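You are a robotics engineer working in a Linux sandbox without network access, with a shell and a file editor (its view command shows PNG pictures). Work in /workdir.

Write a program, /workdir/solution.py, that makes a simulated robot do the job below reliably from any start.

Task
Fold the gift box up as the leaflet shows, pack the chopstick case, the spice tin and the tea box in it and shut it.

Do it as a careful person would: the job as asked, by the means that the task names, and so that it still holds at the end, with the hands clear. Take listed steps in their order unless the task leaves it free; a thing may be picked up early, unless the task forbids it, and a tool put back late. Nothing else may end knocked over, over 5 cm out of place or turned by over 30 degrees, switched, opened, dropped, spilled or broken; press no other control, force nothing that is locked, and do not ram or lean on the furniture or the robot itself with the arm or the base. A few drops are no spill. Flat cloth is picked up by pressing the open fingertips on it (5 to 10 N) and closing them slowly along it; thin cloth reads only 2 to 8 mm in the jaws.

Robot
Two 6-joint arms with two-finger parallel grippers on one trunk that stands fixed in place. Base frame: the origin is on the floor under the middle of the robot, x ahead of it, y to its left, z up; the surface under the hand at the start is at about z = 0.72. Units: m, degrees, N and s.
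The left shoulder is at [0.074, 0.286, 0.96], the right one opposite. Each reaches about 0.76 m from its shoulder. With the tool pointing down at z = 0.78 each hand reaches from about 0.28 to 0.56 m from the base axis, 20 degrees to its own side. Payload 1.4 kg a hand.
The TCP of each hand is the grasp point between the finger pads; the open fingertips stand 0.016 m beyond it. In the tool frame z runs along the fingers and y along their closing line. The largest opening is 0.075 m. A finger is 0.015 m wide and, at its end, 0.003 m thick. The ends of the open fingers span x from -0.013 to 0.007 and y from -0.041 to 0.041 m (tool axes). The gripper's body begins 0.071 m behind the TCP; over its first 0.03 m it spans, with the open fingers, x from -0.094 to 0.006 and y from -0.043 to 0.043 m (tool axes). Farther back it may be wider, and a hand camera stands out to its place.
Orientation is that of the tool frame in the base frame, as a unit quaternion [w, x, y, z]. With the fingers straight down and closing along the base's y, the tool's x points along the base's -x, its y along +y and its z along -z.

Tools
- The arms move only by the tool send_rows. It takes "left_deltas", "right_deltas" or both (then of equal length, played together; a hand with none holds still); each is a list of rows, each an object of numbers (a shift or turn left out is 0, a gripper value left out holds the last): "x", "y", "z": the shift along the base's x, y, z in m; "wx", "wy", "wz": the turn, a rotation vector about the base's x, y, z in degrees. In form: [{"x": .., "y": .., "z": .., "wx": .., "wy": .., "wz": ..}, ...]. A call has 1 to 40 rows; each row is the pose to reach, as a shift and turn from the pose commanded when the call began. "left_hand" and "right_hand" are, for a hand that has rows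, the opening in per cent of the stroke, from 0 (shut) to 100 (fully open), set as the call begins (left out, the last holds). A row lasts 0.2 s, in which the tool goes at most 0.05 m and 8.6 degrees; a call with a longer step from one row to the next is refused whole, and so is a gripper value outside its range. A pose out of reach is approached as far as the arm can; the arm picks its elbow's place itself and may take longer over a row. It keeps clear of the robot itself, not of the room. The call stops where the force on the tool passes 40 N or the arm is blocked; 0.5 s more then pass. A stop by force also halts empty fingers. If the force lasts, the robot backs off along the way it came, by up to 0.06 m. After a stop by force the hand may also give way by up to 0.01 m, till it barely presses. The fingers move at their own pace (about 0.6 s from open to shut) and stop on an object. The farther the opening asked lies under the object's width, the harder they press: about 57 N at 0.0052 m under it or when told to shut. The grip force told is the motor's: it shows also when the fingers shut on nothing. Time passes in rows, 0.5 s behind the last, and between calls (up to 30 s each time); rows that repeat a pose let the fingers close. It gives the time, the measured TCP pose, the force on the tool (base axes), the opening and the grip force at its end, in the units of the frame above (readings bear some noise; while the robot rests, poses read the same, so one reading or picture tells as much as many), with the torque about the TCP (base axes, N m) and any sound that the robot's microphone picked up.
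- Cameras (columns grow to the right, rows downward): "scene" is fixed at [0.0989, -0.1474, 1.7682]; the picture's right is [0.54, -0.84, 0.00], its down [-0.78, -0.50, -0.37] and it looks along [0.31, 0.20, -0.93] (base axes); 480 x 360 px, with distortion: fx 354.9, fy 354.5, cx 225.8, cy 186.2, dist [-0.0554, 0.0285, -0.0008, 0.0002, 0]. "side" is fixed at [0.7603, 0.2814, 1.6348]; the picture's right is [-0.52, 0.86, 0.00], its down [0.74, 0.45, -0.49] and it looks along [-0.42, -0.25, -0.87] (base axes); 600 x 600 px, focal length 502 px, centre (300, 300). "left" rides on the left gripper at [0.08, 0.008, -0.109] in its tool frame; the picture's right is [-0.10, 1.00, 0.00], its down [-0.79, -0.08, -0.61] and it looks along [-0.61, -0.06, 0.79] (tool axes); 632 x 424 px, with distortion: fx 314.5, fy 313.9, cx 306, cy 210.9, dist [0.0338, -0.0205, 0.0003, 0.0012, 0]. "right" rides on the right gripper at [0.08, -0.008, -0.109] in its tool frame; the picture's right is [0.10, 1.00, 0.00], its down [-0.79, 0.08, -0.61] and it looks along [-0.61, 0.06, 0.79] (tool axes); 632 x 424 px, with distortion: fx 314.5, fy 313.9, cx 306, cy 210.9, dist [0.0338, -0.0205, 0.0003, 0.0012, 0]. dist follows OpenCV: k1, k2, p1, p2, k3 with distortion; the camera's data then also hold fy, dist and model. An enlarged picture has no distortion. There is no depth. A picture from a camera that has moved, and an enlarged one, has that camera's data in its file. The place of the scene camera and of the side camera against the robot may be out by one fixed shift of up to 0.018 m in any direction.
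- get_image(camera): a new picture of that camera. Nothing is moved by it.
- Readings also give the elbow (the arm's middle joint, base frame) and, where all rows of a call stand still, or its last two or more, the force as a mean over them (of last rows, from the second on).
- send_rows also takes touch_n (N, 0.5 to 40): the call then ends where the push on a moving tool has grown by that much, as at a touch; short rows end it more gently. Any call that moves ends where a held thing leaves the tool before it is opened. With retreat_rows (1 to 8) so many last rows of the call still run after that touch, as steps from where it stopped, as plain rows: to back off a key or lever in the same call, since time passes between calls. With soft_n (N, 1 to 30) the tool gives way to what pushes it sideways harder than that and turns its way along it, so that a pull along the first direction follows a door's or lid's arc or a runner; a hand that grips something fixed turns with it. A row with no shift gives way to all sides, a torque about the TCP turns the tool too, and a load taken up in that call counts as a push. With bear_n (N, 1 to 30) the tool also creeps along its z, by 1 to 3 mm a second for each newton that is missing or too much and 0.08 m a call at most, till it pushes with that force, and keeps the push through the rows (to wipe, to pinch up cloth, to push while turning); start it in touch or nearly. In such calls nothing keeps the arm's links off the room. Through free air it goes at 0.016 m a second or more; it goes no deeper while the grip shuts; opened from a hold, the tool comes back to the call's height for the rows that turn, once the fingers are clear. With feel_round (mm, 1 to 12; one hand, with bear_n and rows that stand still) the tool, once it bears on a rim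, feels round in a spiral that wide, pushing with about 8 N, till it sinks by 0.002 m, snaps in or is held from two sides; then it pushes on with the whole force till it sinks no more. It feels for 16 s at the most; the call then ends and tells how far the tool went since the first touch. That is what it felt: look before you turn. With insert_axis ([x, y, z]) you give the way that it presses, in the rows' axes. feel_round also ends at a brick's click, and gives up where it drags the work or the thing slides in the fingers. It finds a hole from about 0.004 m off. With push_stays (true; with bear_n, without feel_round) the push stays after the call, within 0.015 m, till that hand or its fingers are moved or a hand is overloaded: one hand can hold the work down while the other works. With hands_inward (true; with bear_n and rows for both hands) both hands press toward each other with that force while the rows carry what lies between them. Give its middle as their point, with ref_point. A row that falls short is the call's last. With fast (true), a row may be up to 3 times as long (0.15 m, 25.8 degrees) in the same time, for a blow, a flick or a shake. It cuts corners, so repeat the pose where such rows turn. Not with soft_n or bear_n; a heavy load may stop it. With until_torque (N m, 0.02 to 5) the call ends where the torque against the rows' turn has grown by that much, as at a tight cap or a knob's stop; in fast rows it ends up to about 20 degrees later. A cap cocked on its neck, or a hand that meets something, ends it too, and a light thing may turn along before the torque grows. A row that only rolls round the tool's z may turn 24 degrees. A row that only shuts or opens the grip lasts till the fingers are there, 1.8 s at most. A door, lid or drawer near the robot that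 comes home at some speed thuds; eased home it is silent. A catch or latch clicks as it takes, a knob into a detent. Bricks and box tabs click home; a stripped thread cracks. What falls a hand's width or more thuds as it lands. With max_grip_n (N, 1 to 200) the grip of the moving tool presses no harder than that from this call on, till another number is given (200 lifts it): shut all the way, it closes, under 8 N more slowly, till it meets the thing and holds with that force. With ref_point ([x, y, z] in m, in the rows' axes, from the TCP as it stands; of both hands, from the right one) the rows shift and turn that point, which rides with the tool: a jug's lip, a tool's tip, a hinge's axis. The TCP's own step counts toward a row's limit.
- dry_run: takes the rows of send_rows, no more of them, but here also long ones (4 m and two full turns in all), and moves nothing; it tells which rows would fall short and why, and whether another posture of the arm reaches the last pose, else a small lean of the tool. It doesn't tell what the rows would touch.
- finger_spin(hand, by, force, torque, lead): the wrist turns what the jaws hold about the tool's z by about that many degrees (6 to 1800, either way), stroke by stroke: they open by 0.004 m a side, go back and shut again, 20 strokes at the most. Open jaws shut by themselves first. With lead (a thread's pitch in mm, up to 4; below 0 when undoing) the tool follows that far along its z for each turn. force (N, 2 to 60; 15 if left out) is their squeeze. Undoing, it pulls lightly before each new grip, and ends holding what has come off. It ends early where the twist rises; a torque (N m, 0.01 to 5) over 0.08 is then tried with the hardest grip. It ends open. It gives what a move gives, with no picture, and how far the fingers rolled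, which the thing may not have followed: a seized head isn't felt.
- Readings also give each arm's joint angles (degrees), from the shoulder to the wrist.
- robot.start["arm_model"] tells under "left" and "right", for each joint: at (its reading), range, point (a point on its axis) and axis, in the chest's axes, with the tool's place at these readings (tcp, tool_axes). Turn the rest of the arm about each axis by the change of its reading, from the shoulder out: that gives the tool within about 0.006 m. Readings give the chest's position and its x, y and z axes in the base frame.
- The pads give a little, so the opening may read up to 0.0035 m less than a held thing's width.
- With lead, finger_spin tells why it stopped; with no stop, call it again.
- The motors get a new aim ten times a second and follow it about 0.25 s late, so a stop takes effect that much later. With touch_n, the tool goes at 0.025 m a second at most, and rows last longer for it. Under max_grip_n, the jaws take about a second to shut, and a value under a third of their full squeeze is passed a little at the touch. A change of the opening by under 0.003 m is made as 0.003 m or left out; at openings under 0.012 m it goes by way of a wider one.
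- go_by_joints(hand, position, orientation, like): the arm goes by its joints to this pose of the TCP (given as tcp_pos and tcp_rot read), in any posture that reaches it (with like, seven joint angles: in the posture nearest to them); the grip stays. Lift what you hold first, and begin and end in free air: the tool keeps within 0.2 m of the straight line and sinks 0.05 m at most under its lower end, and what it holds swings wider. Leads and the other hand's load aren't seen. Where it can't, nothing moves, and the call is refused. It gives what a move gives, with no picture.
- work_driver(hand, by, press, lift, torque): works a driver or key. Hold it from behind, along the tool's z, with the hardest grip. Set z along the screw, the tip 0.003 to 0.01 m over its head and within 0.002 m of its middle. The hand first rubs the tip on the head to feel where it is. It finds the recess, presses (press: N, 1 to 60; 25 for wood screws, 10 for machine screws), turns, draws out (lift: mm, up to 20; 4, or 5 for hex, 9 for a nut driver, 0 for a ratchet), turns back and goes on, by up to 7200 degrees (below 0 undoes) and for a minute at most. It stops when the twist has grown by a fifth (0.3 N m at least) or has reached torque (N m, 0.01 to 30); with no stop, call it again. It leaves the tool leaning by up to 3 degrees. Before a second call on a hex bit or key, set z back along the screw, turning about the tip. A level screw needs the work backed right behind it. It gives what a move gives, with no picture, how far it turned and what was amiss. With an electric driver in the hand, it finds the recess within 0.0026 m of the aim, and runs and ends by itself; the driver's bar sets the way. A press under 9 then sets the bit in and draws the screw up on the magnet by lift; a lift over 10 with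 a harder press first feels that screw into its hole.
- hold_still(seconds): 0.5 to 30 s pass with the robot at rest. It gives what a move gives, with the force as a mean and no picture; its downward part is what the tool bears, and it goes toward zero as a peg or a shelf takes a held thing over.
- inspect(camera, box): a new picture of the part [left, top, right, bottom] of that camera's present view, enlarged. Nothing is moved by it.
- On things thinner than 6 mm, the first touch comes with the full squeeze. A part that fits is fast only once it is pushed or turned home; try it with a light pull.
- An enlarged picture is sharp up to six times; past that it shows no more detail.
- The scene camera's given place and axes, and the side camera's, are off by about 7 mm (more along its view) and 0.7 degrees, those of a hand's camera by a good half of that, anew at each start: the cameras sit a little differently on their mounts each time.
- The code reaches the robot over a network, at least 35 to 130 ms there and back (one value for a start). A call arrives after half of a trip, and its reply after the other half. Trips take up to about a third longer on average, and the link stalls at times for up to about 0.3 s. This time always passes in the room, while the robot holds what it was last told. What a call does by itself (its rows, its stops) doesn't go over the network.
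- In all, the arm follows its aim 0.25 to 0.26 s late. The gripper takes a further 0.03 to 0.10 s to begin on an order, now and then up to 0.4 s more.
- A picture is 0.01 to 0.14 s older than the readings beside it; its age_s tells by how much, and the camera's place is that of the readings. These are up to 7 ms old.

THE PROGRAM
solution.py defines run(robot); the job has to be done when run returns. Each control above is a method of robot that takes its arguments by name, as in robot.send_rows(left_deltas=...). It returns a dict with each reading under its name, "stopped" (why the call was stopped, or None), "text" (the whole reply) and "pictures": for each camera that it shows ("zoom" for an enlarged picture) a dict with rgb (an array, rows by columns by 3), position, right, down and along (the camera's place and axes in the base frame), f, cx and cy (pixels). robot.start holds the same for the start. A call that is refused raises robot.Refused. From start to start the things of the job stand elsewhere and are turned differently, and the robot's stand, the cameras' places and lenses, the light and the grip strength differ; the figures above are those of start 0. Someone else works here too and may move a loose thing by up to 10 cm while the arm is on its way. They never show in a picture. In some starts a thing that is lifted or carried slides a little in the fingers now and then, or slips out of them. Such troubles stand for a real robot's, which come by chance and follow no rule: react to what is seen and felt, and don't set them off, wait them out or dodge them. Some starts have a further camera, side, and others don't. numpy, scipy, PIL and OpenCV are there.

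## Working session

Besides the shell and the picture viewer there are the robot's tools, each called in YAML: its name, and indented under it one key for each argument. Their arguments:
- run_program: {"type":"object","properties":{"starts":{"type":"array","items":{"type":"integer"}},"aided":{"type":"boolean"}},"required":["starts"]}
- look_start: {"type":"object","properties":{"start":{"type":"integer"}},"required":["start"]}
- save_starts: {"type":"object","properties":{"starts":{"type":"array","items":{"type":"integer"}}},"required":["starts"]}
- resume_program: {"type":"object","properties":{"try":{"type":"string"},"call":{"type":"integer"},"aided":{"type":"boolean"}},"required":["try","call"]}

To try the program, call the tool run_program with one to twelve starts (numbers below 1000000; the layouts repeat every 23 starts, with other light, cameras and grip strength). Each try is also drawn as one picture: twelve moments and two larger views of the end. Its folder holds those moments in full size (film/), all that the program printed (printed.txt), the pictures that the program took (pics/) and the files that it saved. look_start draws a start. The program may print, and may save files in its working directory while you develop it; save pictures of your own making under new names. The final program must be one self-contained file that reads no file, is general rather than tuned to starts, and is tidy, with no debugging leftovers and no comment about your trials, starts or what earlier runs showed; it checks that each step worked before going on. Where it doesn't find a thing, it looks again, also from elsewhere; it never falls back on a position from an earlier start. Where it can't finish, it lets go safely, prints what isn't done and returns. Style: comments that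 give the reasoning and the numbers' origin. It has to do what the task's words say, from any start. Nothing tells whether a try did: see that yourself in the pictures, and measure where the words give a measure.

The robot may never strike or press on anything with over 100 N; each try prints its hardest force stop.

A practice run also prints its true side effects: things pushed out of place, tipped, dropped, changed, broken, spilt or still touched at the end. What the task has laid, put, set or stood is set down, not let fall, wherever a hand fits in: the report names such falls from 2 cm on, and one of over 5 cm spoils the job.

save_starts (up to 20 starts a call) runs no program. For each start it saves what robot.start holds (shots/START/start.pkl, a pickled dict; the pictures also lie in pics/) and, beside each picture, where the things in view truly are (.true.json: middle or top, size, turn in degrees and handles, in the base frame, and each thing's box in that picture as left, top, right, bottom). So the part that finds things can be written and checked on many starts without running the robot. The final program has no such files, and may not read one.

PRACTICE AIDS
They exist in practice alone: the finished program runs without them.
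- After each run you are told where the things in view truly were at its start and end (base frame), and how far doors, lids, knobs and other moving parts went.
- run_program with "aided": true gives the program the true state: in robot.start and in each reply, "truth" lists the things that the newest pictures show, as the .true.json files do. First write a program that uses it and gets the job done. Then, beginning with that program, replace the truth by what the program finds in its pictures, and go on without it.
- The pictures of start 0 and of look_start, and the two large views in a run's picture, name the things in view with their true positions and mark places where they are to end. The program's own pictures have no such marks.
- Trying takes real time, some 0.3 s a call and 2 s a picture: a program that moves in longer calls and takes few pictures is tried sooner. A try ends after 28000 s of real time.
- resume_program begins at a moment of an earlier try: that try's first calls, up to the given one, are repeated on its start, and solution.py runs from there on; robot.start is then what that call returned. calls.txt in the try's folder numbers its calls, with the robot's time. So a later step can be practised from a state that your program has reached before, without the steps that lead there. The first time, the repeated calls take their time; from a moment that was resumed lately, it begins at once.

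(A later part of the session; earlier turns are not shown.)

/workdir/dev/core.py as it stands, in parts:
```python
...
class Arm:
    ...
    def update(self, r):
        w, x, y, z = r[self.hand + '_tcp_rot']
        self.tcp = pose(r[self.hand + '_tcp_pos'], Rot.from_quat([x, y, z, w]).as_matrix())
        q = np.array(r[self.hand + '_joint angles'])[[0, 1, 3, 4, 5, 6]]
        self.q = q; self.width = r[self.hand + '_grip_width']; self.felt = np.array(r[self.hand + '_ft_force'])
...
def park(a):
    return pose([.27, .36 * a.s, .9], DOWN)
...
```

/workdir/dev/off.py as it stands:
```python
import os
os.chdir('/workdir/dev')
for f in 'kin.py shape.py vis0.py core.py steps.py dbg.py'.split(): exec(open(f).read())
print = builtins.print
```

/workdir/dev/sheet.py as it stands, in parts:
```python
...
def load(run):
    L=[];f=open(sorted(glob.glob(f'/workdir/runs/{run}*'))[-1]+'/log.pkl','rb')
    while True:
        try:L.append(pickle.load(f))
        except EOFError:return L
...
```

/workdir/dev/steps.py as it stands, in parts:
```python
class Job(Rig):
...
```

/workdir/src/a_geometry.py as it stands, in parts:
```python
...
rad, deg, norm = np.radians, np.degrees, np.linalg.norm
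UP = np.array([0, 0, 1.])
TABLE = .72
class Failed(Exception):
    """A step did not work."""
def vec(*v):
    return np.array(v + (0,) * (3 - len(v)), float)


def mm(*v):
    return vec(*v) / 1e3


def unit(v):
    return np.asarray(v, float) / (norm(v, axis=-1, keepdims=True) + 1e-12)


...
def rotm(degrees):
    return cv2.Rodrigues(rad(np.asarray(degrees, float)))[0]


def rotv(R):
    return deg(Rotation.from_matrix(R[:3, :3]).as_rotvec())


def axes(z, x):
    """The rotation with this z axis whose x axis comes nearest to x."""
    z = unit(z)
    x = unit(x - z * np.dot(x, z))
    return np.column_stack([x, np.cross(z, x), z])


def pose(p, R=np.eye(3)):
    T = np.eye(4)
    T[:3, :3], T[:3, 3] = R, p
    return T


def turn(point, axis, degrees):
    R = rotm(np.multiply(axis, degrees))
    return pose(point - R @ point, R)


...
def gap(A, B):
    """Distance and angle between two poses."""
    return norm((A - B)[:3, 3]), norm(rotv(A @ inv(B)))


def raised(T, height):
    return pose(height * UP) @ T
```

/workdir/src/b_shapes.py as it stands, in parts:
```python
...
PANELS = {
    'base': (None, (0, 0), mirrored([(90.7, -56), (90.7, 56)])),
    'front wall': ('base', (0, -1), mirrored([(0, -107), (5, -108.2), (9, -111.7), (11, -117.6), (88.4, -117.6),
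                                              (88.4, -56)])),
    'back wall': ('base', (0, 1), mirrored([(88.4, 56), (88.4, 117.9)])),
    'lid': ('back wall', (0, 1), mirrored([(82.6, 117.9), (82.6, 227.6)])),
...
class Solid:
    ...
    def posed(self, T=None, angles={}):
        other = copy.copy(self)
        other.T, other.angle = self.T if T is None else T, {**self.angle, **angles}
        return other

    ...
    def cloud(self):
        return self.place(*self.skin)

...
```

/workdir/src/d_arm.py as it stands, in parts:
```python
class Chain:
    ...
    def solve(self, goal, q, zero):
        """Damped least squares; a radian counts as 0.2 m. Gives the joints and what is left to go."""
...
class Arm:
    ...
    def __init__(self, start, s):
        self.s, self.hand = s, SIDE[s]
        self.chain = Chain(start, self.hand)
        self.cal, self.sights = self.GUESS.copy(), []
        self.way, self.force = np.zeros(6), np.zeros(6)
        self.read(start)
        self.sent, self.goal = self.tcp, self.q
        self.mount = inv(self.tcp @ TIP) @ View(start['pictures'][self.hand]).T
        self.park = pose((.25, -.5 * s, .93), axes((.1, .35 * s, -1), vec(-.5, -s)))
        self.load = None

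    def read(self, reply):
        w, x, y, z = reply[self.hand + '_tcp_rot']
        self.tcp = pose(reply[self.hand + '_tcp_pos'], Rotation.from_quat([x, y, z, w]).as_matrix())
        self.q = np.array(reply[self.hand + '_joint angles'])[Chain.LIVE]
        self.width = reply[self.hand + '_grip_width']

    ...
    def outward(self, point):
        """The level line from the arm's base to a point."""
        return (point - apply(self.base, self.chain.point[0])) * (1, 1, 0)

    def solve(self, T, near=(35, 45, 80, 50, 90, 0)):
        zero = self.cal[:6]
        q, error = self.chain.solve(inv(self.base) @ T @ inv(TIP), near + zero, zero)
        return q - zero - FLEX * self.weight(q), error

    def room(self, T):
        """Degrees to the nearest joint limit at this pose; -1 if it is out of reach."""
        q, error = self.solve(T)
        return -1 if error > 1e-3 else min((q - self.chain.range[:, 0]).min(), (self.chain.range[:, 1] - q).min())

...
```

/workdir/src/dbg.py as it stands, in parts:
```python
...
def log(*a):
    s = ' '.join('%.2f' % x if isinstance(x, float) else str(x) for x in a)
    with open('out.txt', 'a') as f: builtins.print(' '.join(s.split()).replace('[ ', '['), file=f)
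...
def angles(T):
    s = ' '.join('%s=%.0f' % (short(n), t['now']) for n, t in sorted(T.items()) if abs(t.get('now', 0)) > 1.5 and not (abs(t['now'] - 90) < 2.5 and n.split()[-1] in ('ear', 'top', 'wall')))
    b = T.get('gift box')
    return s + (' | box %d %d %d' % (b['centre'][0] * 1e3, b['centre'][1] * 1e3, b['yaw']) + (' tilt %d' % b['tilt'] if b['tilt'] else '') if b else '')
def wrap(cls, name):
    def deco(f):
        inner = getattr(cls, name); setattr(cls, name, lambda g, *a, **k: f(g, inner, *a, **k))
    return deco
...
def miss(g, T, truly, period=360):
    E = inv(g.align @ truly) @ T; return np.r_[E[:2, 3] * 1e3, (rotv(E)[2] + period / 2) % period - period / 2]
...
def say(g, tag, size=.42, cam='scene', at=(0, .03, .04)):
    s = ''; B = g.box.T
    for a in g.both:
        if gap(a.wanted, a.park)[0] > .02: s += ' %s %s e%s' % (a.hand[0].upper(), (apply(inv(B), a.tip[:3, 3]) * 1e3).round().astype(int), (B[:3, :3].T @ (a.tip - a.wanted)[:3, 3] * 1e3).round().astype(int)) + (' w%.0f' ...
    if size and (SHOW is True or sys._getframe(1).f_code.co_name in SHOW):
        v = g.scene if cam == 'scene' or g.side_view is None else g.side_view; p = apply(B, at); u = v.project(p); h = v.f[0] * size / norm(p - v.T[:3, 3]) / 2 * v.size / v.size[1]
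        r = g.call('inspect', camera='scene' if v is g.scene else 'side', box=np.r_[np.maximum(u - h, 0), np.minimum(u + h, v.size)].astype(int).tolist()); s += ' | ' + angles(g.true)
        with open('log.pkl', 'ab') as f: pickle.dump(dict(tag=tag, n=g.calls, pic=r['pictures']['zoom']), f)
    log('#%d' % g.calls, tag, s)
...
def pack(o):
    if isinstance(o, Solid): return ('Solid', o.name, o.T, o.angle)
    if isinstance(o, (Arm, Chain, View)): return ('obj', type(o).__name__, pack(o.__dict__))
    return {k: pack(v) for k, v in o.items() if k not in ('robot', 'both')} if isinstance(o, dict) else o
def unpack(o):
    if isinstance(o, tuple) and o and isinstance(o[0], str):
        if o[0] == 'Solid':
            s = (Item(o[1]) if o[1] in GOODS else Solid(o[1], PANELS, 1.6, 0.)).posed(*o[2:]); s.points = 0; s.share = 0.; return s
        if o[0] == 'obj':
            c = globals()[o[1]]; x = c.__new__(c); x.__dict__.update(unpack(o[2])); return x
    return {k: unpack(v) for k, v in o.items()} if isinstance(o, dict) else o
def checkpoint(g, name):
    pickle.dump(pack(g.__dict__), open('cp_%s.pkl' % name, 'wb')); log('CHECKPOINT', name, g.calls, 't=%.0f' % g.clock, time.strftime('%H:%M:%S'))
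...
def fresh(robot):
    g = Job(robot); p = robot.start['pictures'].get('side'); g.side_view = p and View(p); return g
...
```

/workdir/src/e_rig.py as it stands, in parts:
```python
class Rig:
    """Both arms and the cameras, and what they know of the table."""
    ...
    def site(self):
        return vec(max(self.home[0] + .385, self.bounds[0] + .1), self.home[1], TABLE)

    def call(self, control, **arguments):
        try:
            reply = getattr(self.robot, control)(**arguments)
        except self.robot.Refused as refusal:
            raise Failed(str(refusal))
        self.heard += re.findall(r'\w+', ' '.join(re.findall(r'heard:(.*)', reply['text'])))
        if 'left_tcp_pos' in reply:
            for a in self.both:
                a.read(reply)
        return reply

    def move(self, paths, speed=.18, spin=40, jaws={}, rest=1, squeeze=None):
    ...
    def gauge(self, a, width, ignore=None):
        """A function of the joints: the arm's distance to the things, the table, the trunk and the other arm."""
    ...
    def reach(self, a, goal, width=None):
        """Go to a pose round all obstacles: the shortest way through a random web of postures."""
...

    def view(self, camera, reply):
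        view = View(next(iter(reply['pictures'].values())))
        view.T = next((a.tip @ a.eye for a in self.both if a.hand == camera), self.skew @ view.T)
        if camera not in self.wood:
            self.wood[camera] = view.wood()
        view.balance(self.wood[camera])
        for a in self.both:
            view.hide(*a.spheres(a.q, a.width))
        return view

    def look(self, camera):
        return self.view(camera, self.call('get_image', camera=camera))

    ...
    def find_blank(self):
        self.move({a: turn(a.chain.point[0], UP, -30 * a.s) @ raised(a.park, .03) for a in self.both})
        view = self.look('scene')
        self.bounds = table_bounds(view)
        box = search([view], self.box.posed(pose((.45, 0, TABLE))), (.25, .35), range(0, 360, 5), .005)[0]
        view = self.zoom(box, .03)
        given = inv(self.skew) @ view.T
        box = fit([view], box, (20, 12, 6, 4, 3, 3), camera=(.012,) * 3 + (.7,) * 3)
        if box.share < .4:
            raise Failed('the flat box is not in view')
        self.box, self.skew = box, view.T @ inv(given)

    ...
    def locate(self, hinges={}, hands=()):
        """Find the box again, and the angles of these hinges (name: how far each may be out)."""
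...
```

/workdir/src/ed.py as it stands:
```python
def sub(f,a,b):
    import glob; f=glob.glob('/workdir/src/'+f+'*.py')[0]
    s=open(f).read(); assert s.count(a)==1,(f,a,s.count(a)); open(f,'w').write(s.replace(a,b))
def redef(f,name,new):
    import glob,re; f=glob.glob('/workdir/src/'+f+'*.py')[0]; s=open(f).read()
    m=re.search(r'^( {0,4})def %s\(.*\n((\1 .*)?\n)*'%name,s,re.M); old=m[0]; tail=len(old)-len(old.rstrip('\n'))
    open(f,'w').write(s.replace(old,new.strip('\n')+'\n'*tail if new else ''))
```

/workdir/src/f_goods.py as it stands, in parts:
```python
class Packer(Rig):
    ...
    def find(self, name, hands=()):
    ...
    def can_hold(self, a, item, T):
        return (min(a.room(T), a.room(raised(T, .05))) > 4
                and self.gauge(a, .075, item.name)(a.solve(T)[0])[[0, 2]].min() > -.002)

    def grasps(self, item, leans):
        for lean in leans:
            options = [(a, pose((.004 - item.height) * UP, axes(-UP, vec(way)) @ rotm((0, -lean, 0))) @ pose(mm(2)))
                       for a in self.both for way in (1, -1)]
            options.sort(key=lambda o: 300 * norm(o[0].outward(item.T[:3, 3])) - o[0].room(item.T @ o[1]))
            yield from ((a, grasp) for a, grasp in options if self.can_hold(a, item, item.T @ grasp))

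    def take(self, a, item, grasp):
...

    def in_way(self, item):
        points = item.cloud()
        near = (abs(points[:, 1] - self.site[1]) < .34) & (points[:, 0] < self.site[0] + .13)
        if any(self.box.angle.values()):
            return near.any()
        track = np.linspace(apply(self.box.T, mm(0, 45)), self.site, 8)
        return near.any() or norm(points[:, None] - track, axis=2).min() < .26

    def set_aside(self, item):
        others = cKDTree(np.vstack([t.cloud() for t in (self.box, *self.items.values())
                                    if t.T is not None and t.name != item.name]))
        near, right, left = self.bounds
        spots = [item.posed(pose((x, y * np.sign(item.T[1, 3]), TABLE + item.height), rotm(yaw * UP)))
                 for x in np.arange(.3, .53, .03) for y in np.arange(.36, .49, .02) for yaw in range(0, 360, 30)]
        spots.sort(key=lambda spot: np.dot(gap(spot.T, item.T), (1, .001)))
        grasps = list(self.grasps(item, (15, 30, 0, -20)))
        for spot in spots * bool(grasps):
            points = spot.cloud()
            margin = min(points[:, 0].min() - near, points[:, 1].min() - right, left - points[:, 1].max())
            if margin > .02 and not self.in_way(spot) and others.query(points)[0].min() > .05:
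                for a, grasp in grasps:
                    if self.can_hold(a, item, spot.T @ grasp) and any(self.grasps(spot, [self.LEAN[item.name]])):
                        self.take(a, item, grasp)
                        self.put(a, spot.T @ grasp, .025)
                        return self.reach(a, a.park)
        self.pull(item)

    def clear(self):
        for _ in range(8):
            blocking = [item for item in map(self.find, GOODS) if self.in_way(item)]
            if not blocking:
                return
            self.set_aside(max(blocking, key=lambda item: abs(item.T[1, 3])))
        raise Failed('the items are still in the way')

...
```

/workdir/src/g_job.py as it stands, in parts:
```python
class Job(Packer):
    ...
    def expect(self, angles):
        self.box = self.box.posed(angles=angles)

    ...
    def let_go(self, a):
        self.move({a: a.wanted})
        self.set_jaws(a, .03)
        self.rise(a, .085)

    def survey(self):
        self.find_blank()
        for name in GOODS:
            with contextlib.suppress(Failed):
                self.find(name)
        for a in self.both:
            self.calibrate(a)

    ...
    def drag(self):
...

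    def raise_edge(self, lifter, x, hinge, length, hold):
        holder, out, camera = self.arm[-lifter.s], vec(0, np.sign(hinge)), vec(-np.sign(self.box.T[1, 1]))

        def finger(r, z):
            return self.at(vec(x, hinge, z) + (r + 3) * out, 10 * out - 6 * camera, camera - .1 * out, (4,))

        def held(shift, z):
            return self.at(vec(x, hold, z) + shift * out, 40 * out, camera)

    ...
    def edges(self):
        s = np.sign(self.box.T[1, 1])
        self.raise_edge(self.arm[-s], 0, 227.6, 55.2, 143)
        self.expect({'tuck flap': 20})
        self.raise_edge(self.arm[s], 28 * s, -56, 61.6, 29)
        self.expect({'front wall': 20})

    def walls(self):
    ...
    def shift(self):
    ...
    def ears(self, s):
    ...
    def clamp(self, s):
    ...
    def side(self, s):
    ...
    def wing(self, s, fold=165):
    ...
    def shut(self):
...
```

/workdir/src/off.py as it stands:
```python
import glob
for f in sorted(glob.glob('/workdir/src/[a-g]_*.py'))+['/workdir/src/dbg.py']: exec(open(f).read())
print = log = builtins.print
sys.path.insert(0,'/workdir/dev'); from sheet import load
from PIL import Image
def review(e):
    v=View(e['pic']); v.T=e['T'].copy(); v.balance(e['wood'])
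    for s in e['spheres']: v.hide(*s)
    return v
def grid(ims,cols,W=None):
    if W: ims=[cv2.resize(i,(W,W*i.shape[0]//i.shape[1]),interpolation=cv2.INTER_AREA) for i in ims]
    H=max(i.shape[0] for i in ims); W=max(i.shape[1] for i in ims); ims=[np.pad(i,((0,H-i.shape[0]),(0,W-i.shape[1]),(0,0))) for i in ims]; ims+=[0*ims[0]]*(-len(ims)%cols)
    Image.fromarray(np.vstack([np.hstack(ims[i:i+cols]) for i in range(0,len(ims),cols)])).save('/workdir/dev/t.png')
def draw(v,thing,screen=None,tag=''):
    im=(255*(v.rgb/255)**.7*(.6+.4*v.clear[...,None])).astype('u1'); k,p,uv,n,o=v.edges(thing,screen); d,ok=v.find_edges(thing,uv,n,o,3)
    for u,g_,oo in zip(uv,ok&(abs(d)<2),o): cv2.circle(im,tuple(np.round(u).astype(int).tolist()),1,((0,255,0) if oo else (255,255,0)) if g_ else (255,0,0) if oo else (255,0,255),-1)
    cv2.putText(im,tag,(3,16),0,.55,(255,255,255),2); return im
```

View /workdir/dev/t.png

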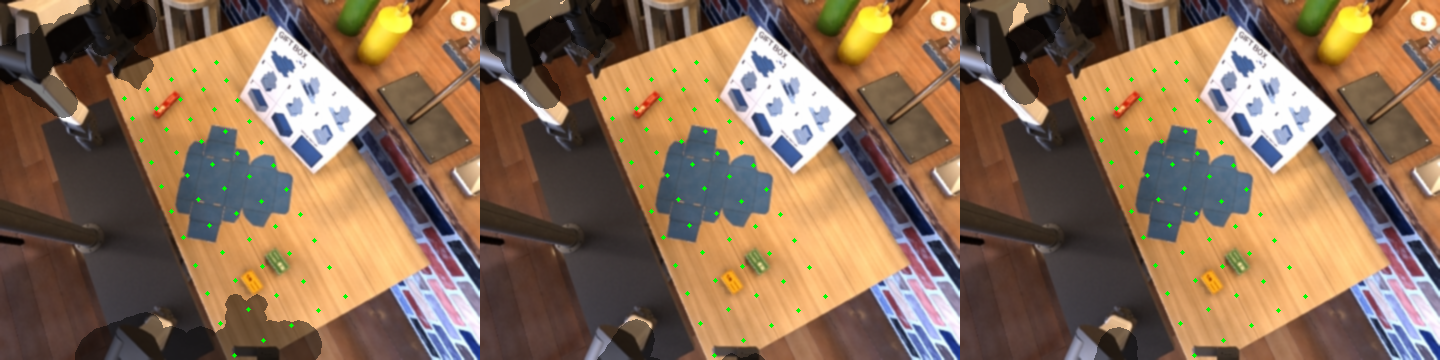

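```bash
cd /workdir/src && python3 - <<'EOF'
from ed import *
sub('d',"axes((.1, .35 * s, -1), vec(-.5, -s))","axes((.2, .25 * s, -1), vec(-.8, -s))")
sub('e',"self.move({a: turn(a.chain.point[0], UP, -30 * a.s) @ raised(a.park, .03) for a in self.both})","self.move({a: a.park for a in self.both})")
sub('e',"    def view(self, camera","""    def park(self, *arms):
        for a in arms or self.both:
            if gap(a.wanted, a.park)[0] > .01:
                self.reach(a, a.park)

    def view(self, camera""")
open('e_rig.py','a').write('''
    def study(self, hinges):
        self.park()
        self.locate(hinges, self.both)
''')
sub('f',"""        for a in self.both:
            self.reach(a, a.park)
        for camera""","""        self.park()
        for camera""")
import re
for f in ('f_goods.py','g_job.py'):
    s=open(f).read(); s=re.sub(r'self\.reach\((\S+), \1\.park\)',r'self.park(\1)',s); open(f,'w').write(s)
open('dbg.py','a').write('''
def item_error(g, it):
    t = g.seen.get(it.name)
    return miss(g, it.T, pose(t['centre'], rotm(t['yaw'] * UP)), 180).round() if t and g.align is not None else (it.T[:2, 3] * 1e3).round()
AID = False
@wrap(Rig, 'study')
def _(g, inner, hinges, *a, **k):
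    if not AID: return inner(g, hinges, *a, **k)
    g.park(); g.look('scene'); true = {n: t['now'] for n, t in g.true.items() if n in PANELS and 'now' in t}; g.expect(true); log('#%d TRUE' % g.calls, angles(g.true))
    inner(g, hinges, *a, **k); g.expect(true)
''')
EOF
cat > x.py <<'EOF'
AID = True
SHOW = ('put', 'pull', 'raise_edge', 'walls', 'ear', 'clamp', 'side', 'wing', 'shut')
@guarded
def run(robot):
    g = fresh(robot)
    g.survey(); checkpoint(g, 'cal')
    g.clear(); checkpoint(g, 'clear')
    g.drag(); checkpoint(g, 'drag')
    g.edges(); g.walls(); checkpoint(g, 'walls')
    g.shift(); checkpoint(g, 'shift')
    g.ears(-1); g.ears(1); checkpoint(g, 'ears')
    g.clamp(1); g.side(1); g.side(-1); g.let_go(g.arm[-1]); g.study({'lid': 5, 'tuck flap': 10}); checkpoint(g, 'sides')
    for n in g.PLACES: g.pack(n)
    checkpoint(g, 'pack')
    g.wing(1); g.wing(-1); checkpoint(g, 'wings')
    g.shut()
EOF
cat > fake.py <<'EOF'
import json
_T={t['name']:t for t in json.load(open('/workdir/shots/%s/pics/000_scene.true.json'%(sys.argv[1:] or [4])[0]))['things']}
_search=search
def search(views,thing,half,*a,**k):
    if isinstance(thing,Item) and half[0]>.2: t=_T[thing.name]; return thing.posed(pose((*t['centre'][:2],TABLE+.018),rotm(t['yaw']*UP))),.8
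    return _search(views,thing,half,*a,**k)
Fake.hold_still=Fake.send_rows
Rig.calibrate=lambda g,a:None
@wrap(Rig,'set_jaws')
def _(g,inner,a,*r,**k):
    inner(g,a,*r,**k); f=sys._getframe(2)
    if f.f_code.co_name=='take': a.width=f.f_locals['item'].width
EOF
./b; for i in 4 8 14; do ./f $i; done
```

```text
[('run', 1326), ('survey', 911), ('find', 768), ('spot', 754)] NameError("name 'item_error' is not defined")
cpu 1
[('run', 1326), ('survey', 911), ('find', 768), ('spot', 754)] NameError("name 'item_error' is not defined")
cpu 1
[('run', 1326), ('survey', 911), ('find', 768), ('spot', 754)] NameError("name 'item_error' is not defined")
cpu 1Traceback (most recent call last):
  File "<stdin>", line 2, in <module>
  File "/workdir/src/ed.py", line 3, in sub
    s=open(f).read(); assert s.count(a)==1,(f,a,s.count(a)); open(f,'w').write(s.replace(a,b))
                             ^^^^^^^^^^^^^
AssertionError: ('/workdir/src/dbg.py', 'axes((.1, .35 * s, -1), vec(-.5, -s))', 0)
```

```bash
cd /workdir/src && sed -i "s|+f+'\*.py')|+f+('_*.py' if len(f)==1 else '.py'))|" ed.py && python3 - <<'EOF'
from ed import *
sub('d',"axes((.1, .35 * s, -1), vec(-.5, -s))","axes((.2, .25 * s, -1), vec(-.8, -s))")
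sub('e',"self.move({a: turn(a.chain.point[0], UP, -30 * a.s) @ raised(a.park, .03) for a in self.both})","self.move({a: a.park for a in self.both})")
sub('e',"    def view(self, camera","""    def park(self, *arms):
        for a in arms or self.both:
            if gap(a.wanted, a.park)[0] > .01:
                self.reach(a, a.park)

    def view(self, camera""")
open('e_rig.py','a').write('''
    def study(self, hinges):
        self.park()
        self.locate(hinges, self.both)
''')
sub('f',"""        for a in self.both:
            self.reach(a, a.park)
        for camera""","""        self.park()
        for camera""")
import re
for f in ('f_goods.py','g_job.py'):
    s=open(f).read(); s=re.sub(r'self\.reach\((\S+), \1\.park\)',r'self.park(\1)',s); open(f,'w').write(s)
open('dbg.py','a').write('''
def item_error(g, it):
    t = g.seen.get(it.name)
    return miss(g, it.T, pose(t['centre'], rotm(t['yaw'] * UP)), 180).round() if t and g.align is not None else (it.T[:2, 3] * 1e3).round()
AID = False
@wrap(Rig, 'study')
def _(g, inner, hinges, *a, **k):
    if not AID: return inner(g, hinges, *a, **k)
    g.park(); g.look('scene'); true = {n: t['now'] for n, t in g.true.items() if n in PANELS and 'now' in t}; g.expect(true); log('#%d TRUE' % g.calls, angles(g.true))
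    inner(g, hinges, *a, **k); g.expect(true)
''')
EOF
./b; for i in 4 8 14; do ./f $i; done
```

```text
#12 spot tea box 0.80 200 0.90 [471. -228.]
#15 spot chopstick case 0.80 200 0.90 [431. 337.]
[('run', 1345), ('clear', 870), ('set_aside', 860), ('take', 805), ('say', 1299)] TypeError("can't multiply sequence by non-int of type 'numpy.bool'")
cpu 2
#12 spot tea box 0.80 200 0.90 [666. -179.]
#15 spot spice tin 0.80 200 0.90 [408. -256.]
[('run', 1345), ('clear', 870), ('set_aside', 860), ('take', 805), ('say', 1299)] TypeError("can't multiply sequence by non-int of type 'numpy.bool'")
cpu 2
#202 spot spice tin 0.80 200 0.90 [582. -237.]
#205 spot spice tin 0.80 200 0.90 [582. -237.]
[('run', 1351), ('pack', 882), ('take', 805), ('say', 1299)] TypeError("can't multiply sequence by non-int of type 'numpy.bool'")
cpu 26
```

```bash
cd /workdir/src && sed -i 's/\* (a.width > .001)/* int(a.width > .001)/' dbg.py && ./b && for i in 4 8 14; do ./f $i; done
```

```text
#377 shut R [-1 -38 66] e[1 1 1] w48 |
#381 TRUE
#384 locate 200 0.90 err [415. 0. -90.] lid 90/nan
cpu 49
#99 spot tea box 0.80 200 0.90 [315. -249.]
#103 pulled R [260 -317 58] e[0 0 0] |
[('run', 1345), ('clear', 871)] Failed('the items are still in the way')
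cpu 14
#343 shut R [-1 -38 66] e[1 1 1] w48 |
#347 TRUE
#350 locate 200 0.90 err [415. -0. -90.] lid 90/nan
cpu 48
```

```bash
cd /workdir/src && ./f 8 >/dev/null; grep -v locate /tmp/out.txt | cut -c1-90 | awk '!s[$2 $3 $8 $9]++' | head -30; grep CHECK /tmp/out.txt; python3 - <<'EOF'
exec(open('/workdir/src/off.py').read())
g=Job.__new__(Job); g.__dict__.update(unpack(pickle.load(open('/tmp/cp_cal.pkl','rb')))); print(np.array(g.bounds)*100, g.box.T[:3,3]*100, rotv(g.box.T))
EOF
```

```text
#5 spot chopstick case 0.80 200 0.90 [542. 480.]
#7 spot spice tin 0.80 200 0.90 [408. -256.]
#9 spot tea box 0.80 200 0.90 [666. -179.]
CHECKPOINT cal 9 t=0 08:45:13
#19 taken R [302 -193 28] e[1 -1 -1] w44
#21 over R [440 -230 29] e[-1 0 0] w44 |
#25 put R [440 -230 3] e[0 1 1] w52 |
#29 spot spice tin 0.80 200 0.90 [420. -400.]
#37 pulled R [297 -80 57] e[1 0 -1] |
#41 spot tea box 0.80 200 0.90 [511. -210.]
#52 spot tea box 0.80 200 0.90 [472. -218.]
#63 spot tea box 0.80 200 0.90 [433. -226.]
#74 spot tea box 0.80 200 0.90 [393. -233.]
#85 spot tea box 0.80 200 0.90 [354. -241.]
#92 pulled R [266 -278 58] e[1 0 0] |
#96 spot tea box 0.80 200 0.90 [315. -249.]
[('run', 1345), ('clear', 871)] Failed('the items are still in the way')
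CHECKPOINT cal 9 t=0 08:45:13
[ 32.8 -51.6  66.4] [48.5  9.5 72. ] [  0.   0. -70.]
```

```bash
cd /workdir/src && python3 - <<'EOF'
from ed import *
redef('f','pull','''
    def pull(self, item, goal):
        p = item.T[:3, 3]
        a = min(self.both, key=lambda a: norm(a.outward(p)))
        out, way = unit(a.outward(p)), unit(goal - p)
        options = [pose(p, axes(lean * out - UP, -out)) for lean in (.1, .4, .6, .8, 1)]
        T = next((T for T in options if a.room(raised(T, .03)) > 4), options[-1])
        self.reach(a, raised(T, .025), 0)
        if norm(self.find(item.name, [a]).T[:3, 3] - p) < .008:
            shift, force = pose(way * min(norm(goal - p), .15)), 3 * way - 5 * UP
            self.move({a: [T, (T, -5 * UP)]}, .03)
            self.move({a: [(T, force), (shift @ T, force), shift @ T, raised(shift @ T, .04)]}, .06)
            self.items[item.name] = item.posed(shift @ item.T)
            say(self, 'pulled')
        self.park(a)
''')
redef('f','set_aside','''
    def set_aside(self, item):
        others = cKDTree(np.vstack([t.cloud() for t in (self.box, *self.items.values())
                                    if t.T is not None and t.name != item.name]))
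        (near, right, left), spots = self.bounds, []
        for x, y, yaw in itertools.product(np.arange(.33, .55, .03), (-.45, -.37, .37, .45), (0, 180)):
            spot = item.posed(pose(self.home + (x, y, TABLE + item.height), rotm(yaw * UP)))
            points = spot.cloud()
            margin = min(points[:, 0].min() - near, points[:, 1].min() - right, left - points[:, 1].max())
            if margin > .015 and not self.in_way(spot) and others.query(points)[0].min() > .025:
                spots.append(spot)
        spots.sort(key=lambda spot: np.dot(gap(spot.T, item.T), (1, .001)))
        if not spots:
            raise Failed(f'there is no room for the {item.name}')
        for a, grasp in self.grasps(item, (15, 30, 0, -20)):
            for spot in spots:
                if self.can_hold(a, item, spot.T @ grasp):
                    self.take(a, item, grasp)
                    self.put(a, spot.T @ grasp, .025)
                    return self.park(a)
        self.pull(item, spots[0].T[:3, 3])
''')
sub('a','import re\n','import itertools\nimport re\n')
sub('f',"self.site[1]) < .34)","self.site[1]) < .335)")
sub('f',"    def in_way(self, item):\n        points = item.cloud()","    def in_way(self, item, spare=0):\n        points = item.cloud()")
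sub('f',"axis=2).min() < .26","axis=2).min() < .255 + spare")
sub('f',"not self.in_way(spot)","not self.in_way(spot, .01)")
EOF
cat > x2.py <<'EOF'
@guarded
def run(robot):
    g = fresh(robot)
    g.survey(); g.clear(); g.drag(); o=open('out.txt').read(); log('OK', rotv(g.box.T)[2].round(), 'pulls', o.count('pulled'), 'takes', o.count('taken'), 'drags', o.count('drag '), [any(g.grasps(i,[g.LEAN[n]])) for n,i in g.items.items()])
EOF
sed -i "s|os.chdir('/tmp')|os.makedirs(D:='/tmp/f'+(sys.argv[1:] or ['4'])[0],exist_ok=True); os.chdir(D)|; s|splitlines()\[-3:\], 'cpu %.0f' % (time.time() - t0), sep='\\\\n'|splitlines()[-1:], 'cpu %.0f' % (time.time() - t0), D|" f; tail -1 f; nproc; ./b x2.py; seq 0 22 | OMP_NUM_THREADS=1 OPENBLAS_NUM_THREADS=1 xargs -P 4 -n 1 ./f
```

```text
builtins.print(*open('out.txt').read().splitlines()[-1:], 'cpu %.0f' % (time.time() - t0), D)
2
OK 0.00 pulls 0 takes 1 drags 1 [True, True, True] cpu 8 /tmp/f1
OK -180.00 pulls 0 takes 1 drags 1 [True, True, True] cpu 9 /tmp/f2
OK -180.00 pulls 0 takes 1 drags 1 [False, True, False] cpu 9 /tmp/f3
OK 0.00 pulls 0 takes 2 drags 1 [True, True, True] cpu 13 /tmp/f0
OK -175.00 pulls 0 takes 1 drags 1 [True, True, True] cpu 8 /tmp/f5
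OK -180.00 pulls 0 takes 3 drags 2 [True, False, True] cpu 15 /tmp/f4
OK -180.00 pulls 0 takes 2 drags 1 [True, True, True] cpu 11 /tmp/f7
OK 0.00 pulls 0 takes 3 drags 1 [True, True, True] cpu 16 /tmp/f6
OK -0.00 pulls 1 takes 2 drags 2 [False, True, True] cpu 18 /tmp/f8
OK -180.00 pulls 0 takes 2 drags 1 [True, False, True] cpu 14 /tmp/f9
OK -180.00 pulls 0 takes 2 drags 1 [True, False, True] cpu 15 /tmp/f11
OK 180.00 pulls 0 takes 3 drags 2 [True, True, True] cpu 17 /tmp/f10
OK 0.00 pulls 0 takes 0 drags 1 [False, True, False] cpu 6 /tmp/f14
OK -0.00 pulls 0 takes 2 drags 1 [True, True, True] cpu 13 /tmp/f12
OK 180.00 pulls 0 takes 1 drags 2 [True, True, True] cpu 11 /tmp/f15
OK 180.00 pulls 0 takes 3 drags 1 [True, False, True] cpu 16 /tmp/f13
OK 0.00 pulls 0 takes 2 drags 1 [True, True, True] cpu 15 /tmp/f16
OK -180.00 pulls 0 takes 2 drags 2 [True, False, True] cpu 16 /tmp/f17
OK 0.00 pulls 0 takes 2 drags 2 [True, True, True] cpu 14 /tmp/f18
OK 0.00 pulls 0 takes 2 drags 1 [True, True, True] cpu 16 /tmp/f19
OK -0.00 pulls 0 takes 2 drags 2 [False, True, True] cpu 13 /tmp/f20
OK 180.00 pulls 0 takes 2 drags 2 [True, False, True] cpu 12 /tmp/f21
OK 180.00 pulls 0 takes 3 drags 1 [True, True, True] cpu 12 /tmp/f22
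```

```bash
cd /workdir/src && cat > x2.py <<'EOF'
@guarded
def run(robot):
    g = fresh(robot)
    g.survey(); g.clear(); g.drag(); s=[]
    for n,i in g.items.items():
        if not any(g.grasps(i,[g.LEAN[n]])):
            a=g.arm[-np.sign(i.T[1,3])]
            for way in 1,-1:
                T=i.T@pose((.004 - i.height) * UP, axes(-UP, vec(way)) @ rotm((0, -g.LEAN[n], 0))) @ pose(mm(2)); s+=[n,i.T[:2,3]*1e3,a.room(T),g.gauge(a,.075,n)(a.solve(T)[0])*1e3]
    log(*s, g.items['tea box'].T[:2,3]*1e3)
EOF
./b x2.py; echo 4 9 21 | OMP_NUM_THREADS=1 OPENBLAS_NUM_THREADS=1 xargs -P 2 -n 1 ./f
```

```text
spice tin [330. -370.] -1 [-6. -16.4 52.7 192.6] spice tin [330. -370.] 20.05 [71.2 4.2 -5.1 364.1] [450. -370.] cpu 7 /tmp/f9
spice tin [330. -370.] -1 [-6. -16.4 52.7 192.7] spice tin [330. -370.] 20.03 [74.6 4.2 -5.1 364.1] [480. -370.] cpu 8 /tmp/f4
spice tin [696. -336.] -1 [57.6 9.6 32.9 363.5] spice tin [696. -336.] -1 [56.9 -2.4 34.7 343.6] [480. -370.] cpu 7 /tmp/f21
```

```bash
cd /workdir/src && python3 - <<'EOF'
from ed import *
sub('f',"np.arange(.33, .55, .03)","np.arange(.36, .55, .03)")
sub('f',"if self.can_hold(a, item, spot.T @ grasp):","if self.can_hold(a, item, spot.T @ grasp) and any(self.grasps(spot, [self.LEAN[item.name]])):")
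EOF
./b; ./f 21
```

```text
#374 locate 200 0.90 err [415. 0. -90.] lid 90/nan cpu 59 /tmp/f21
```

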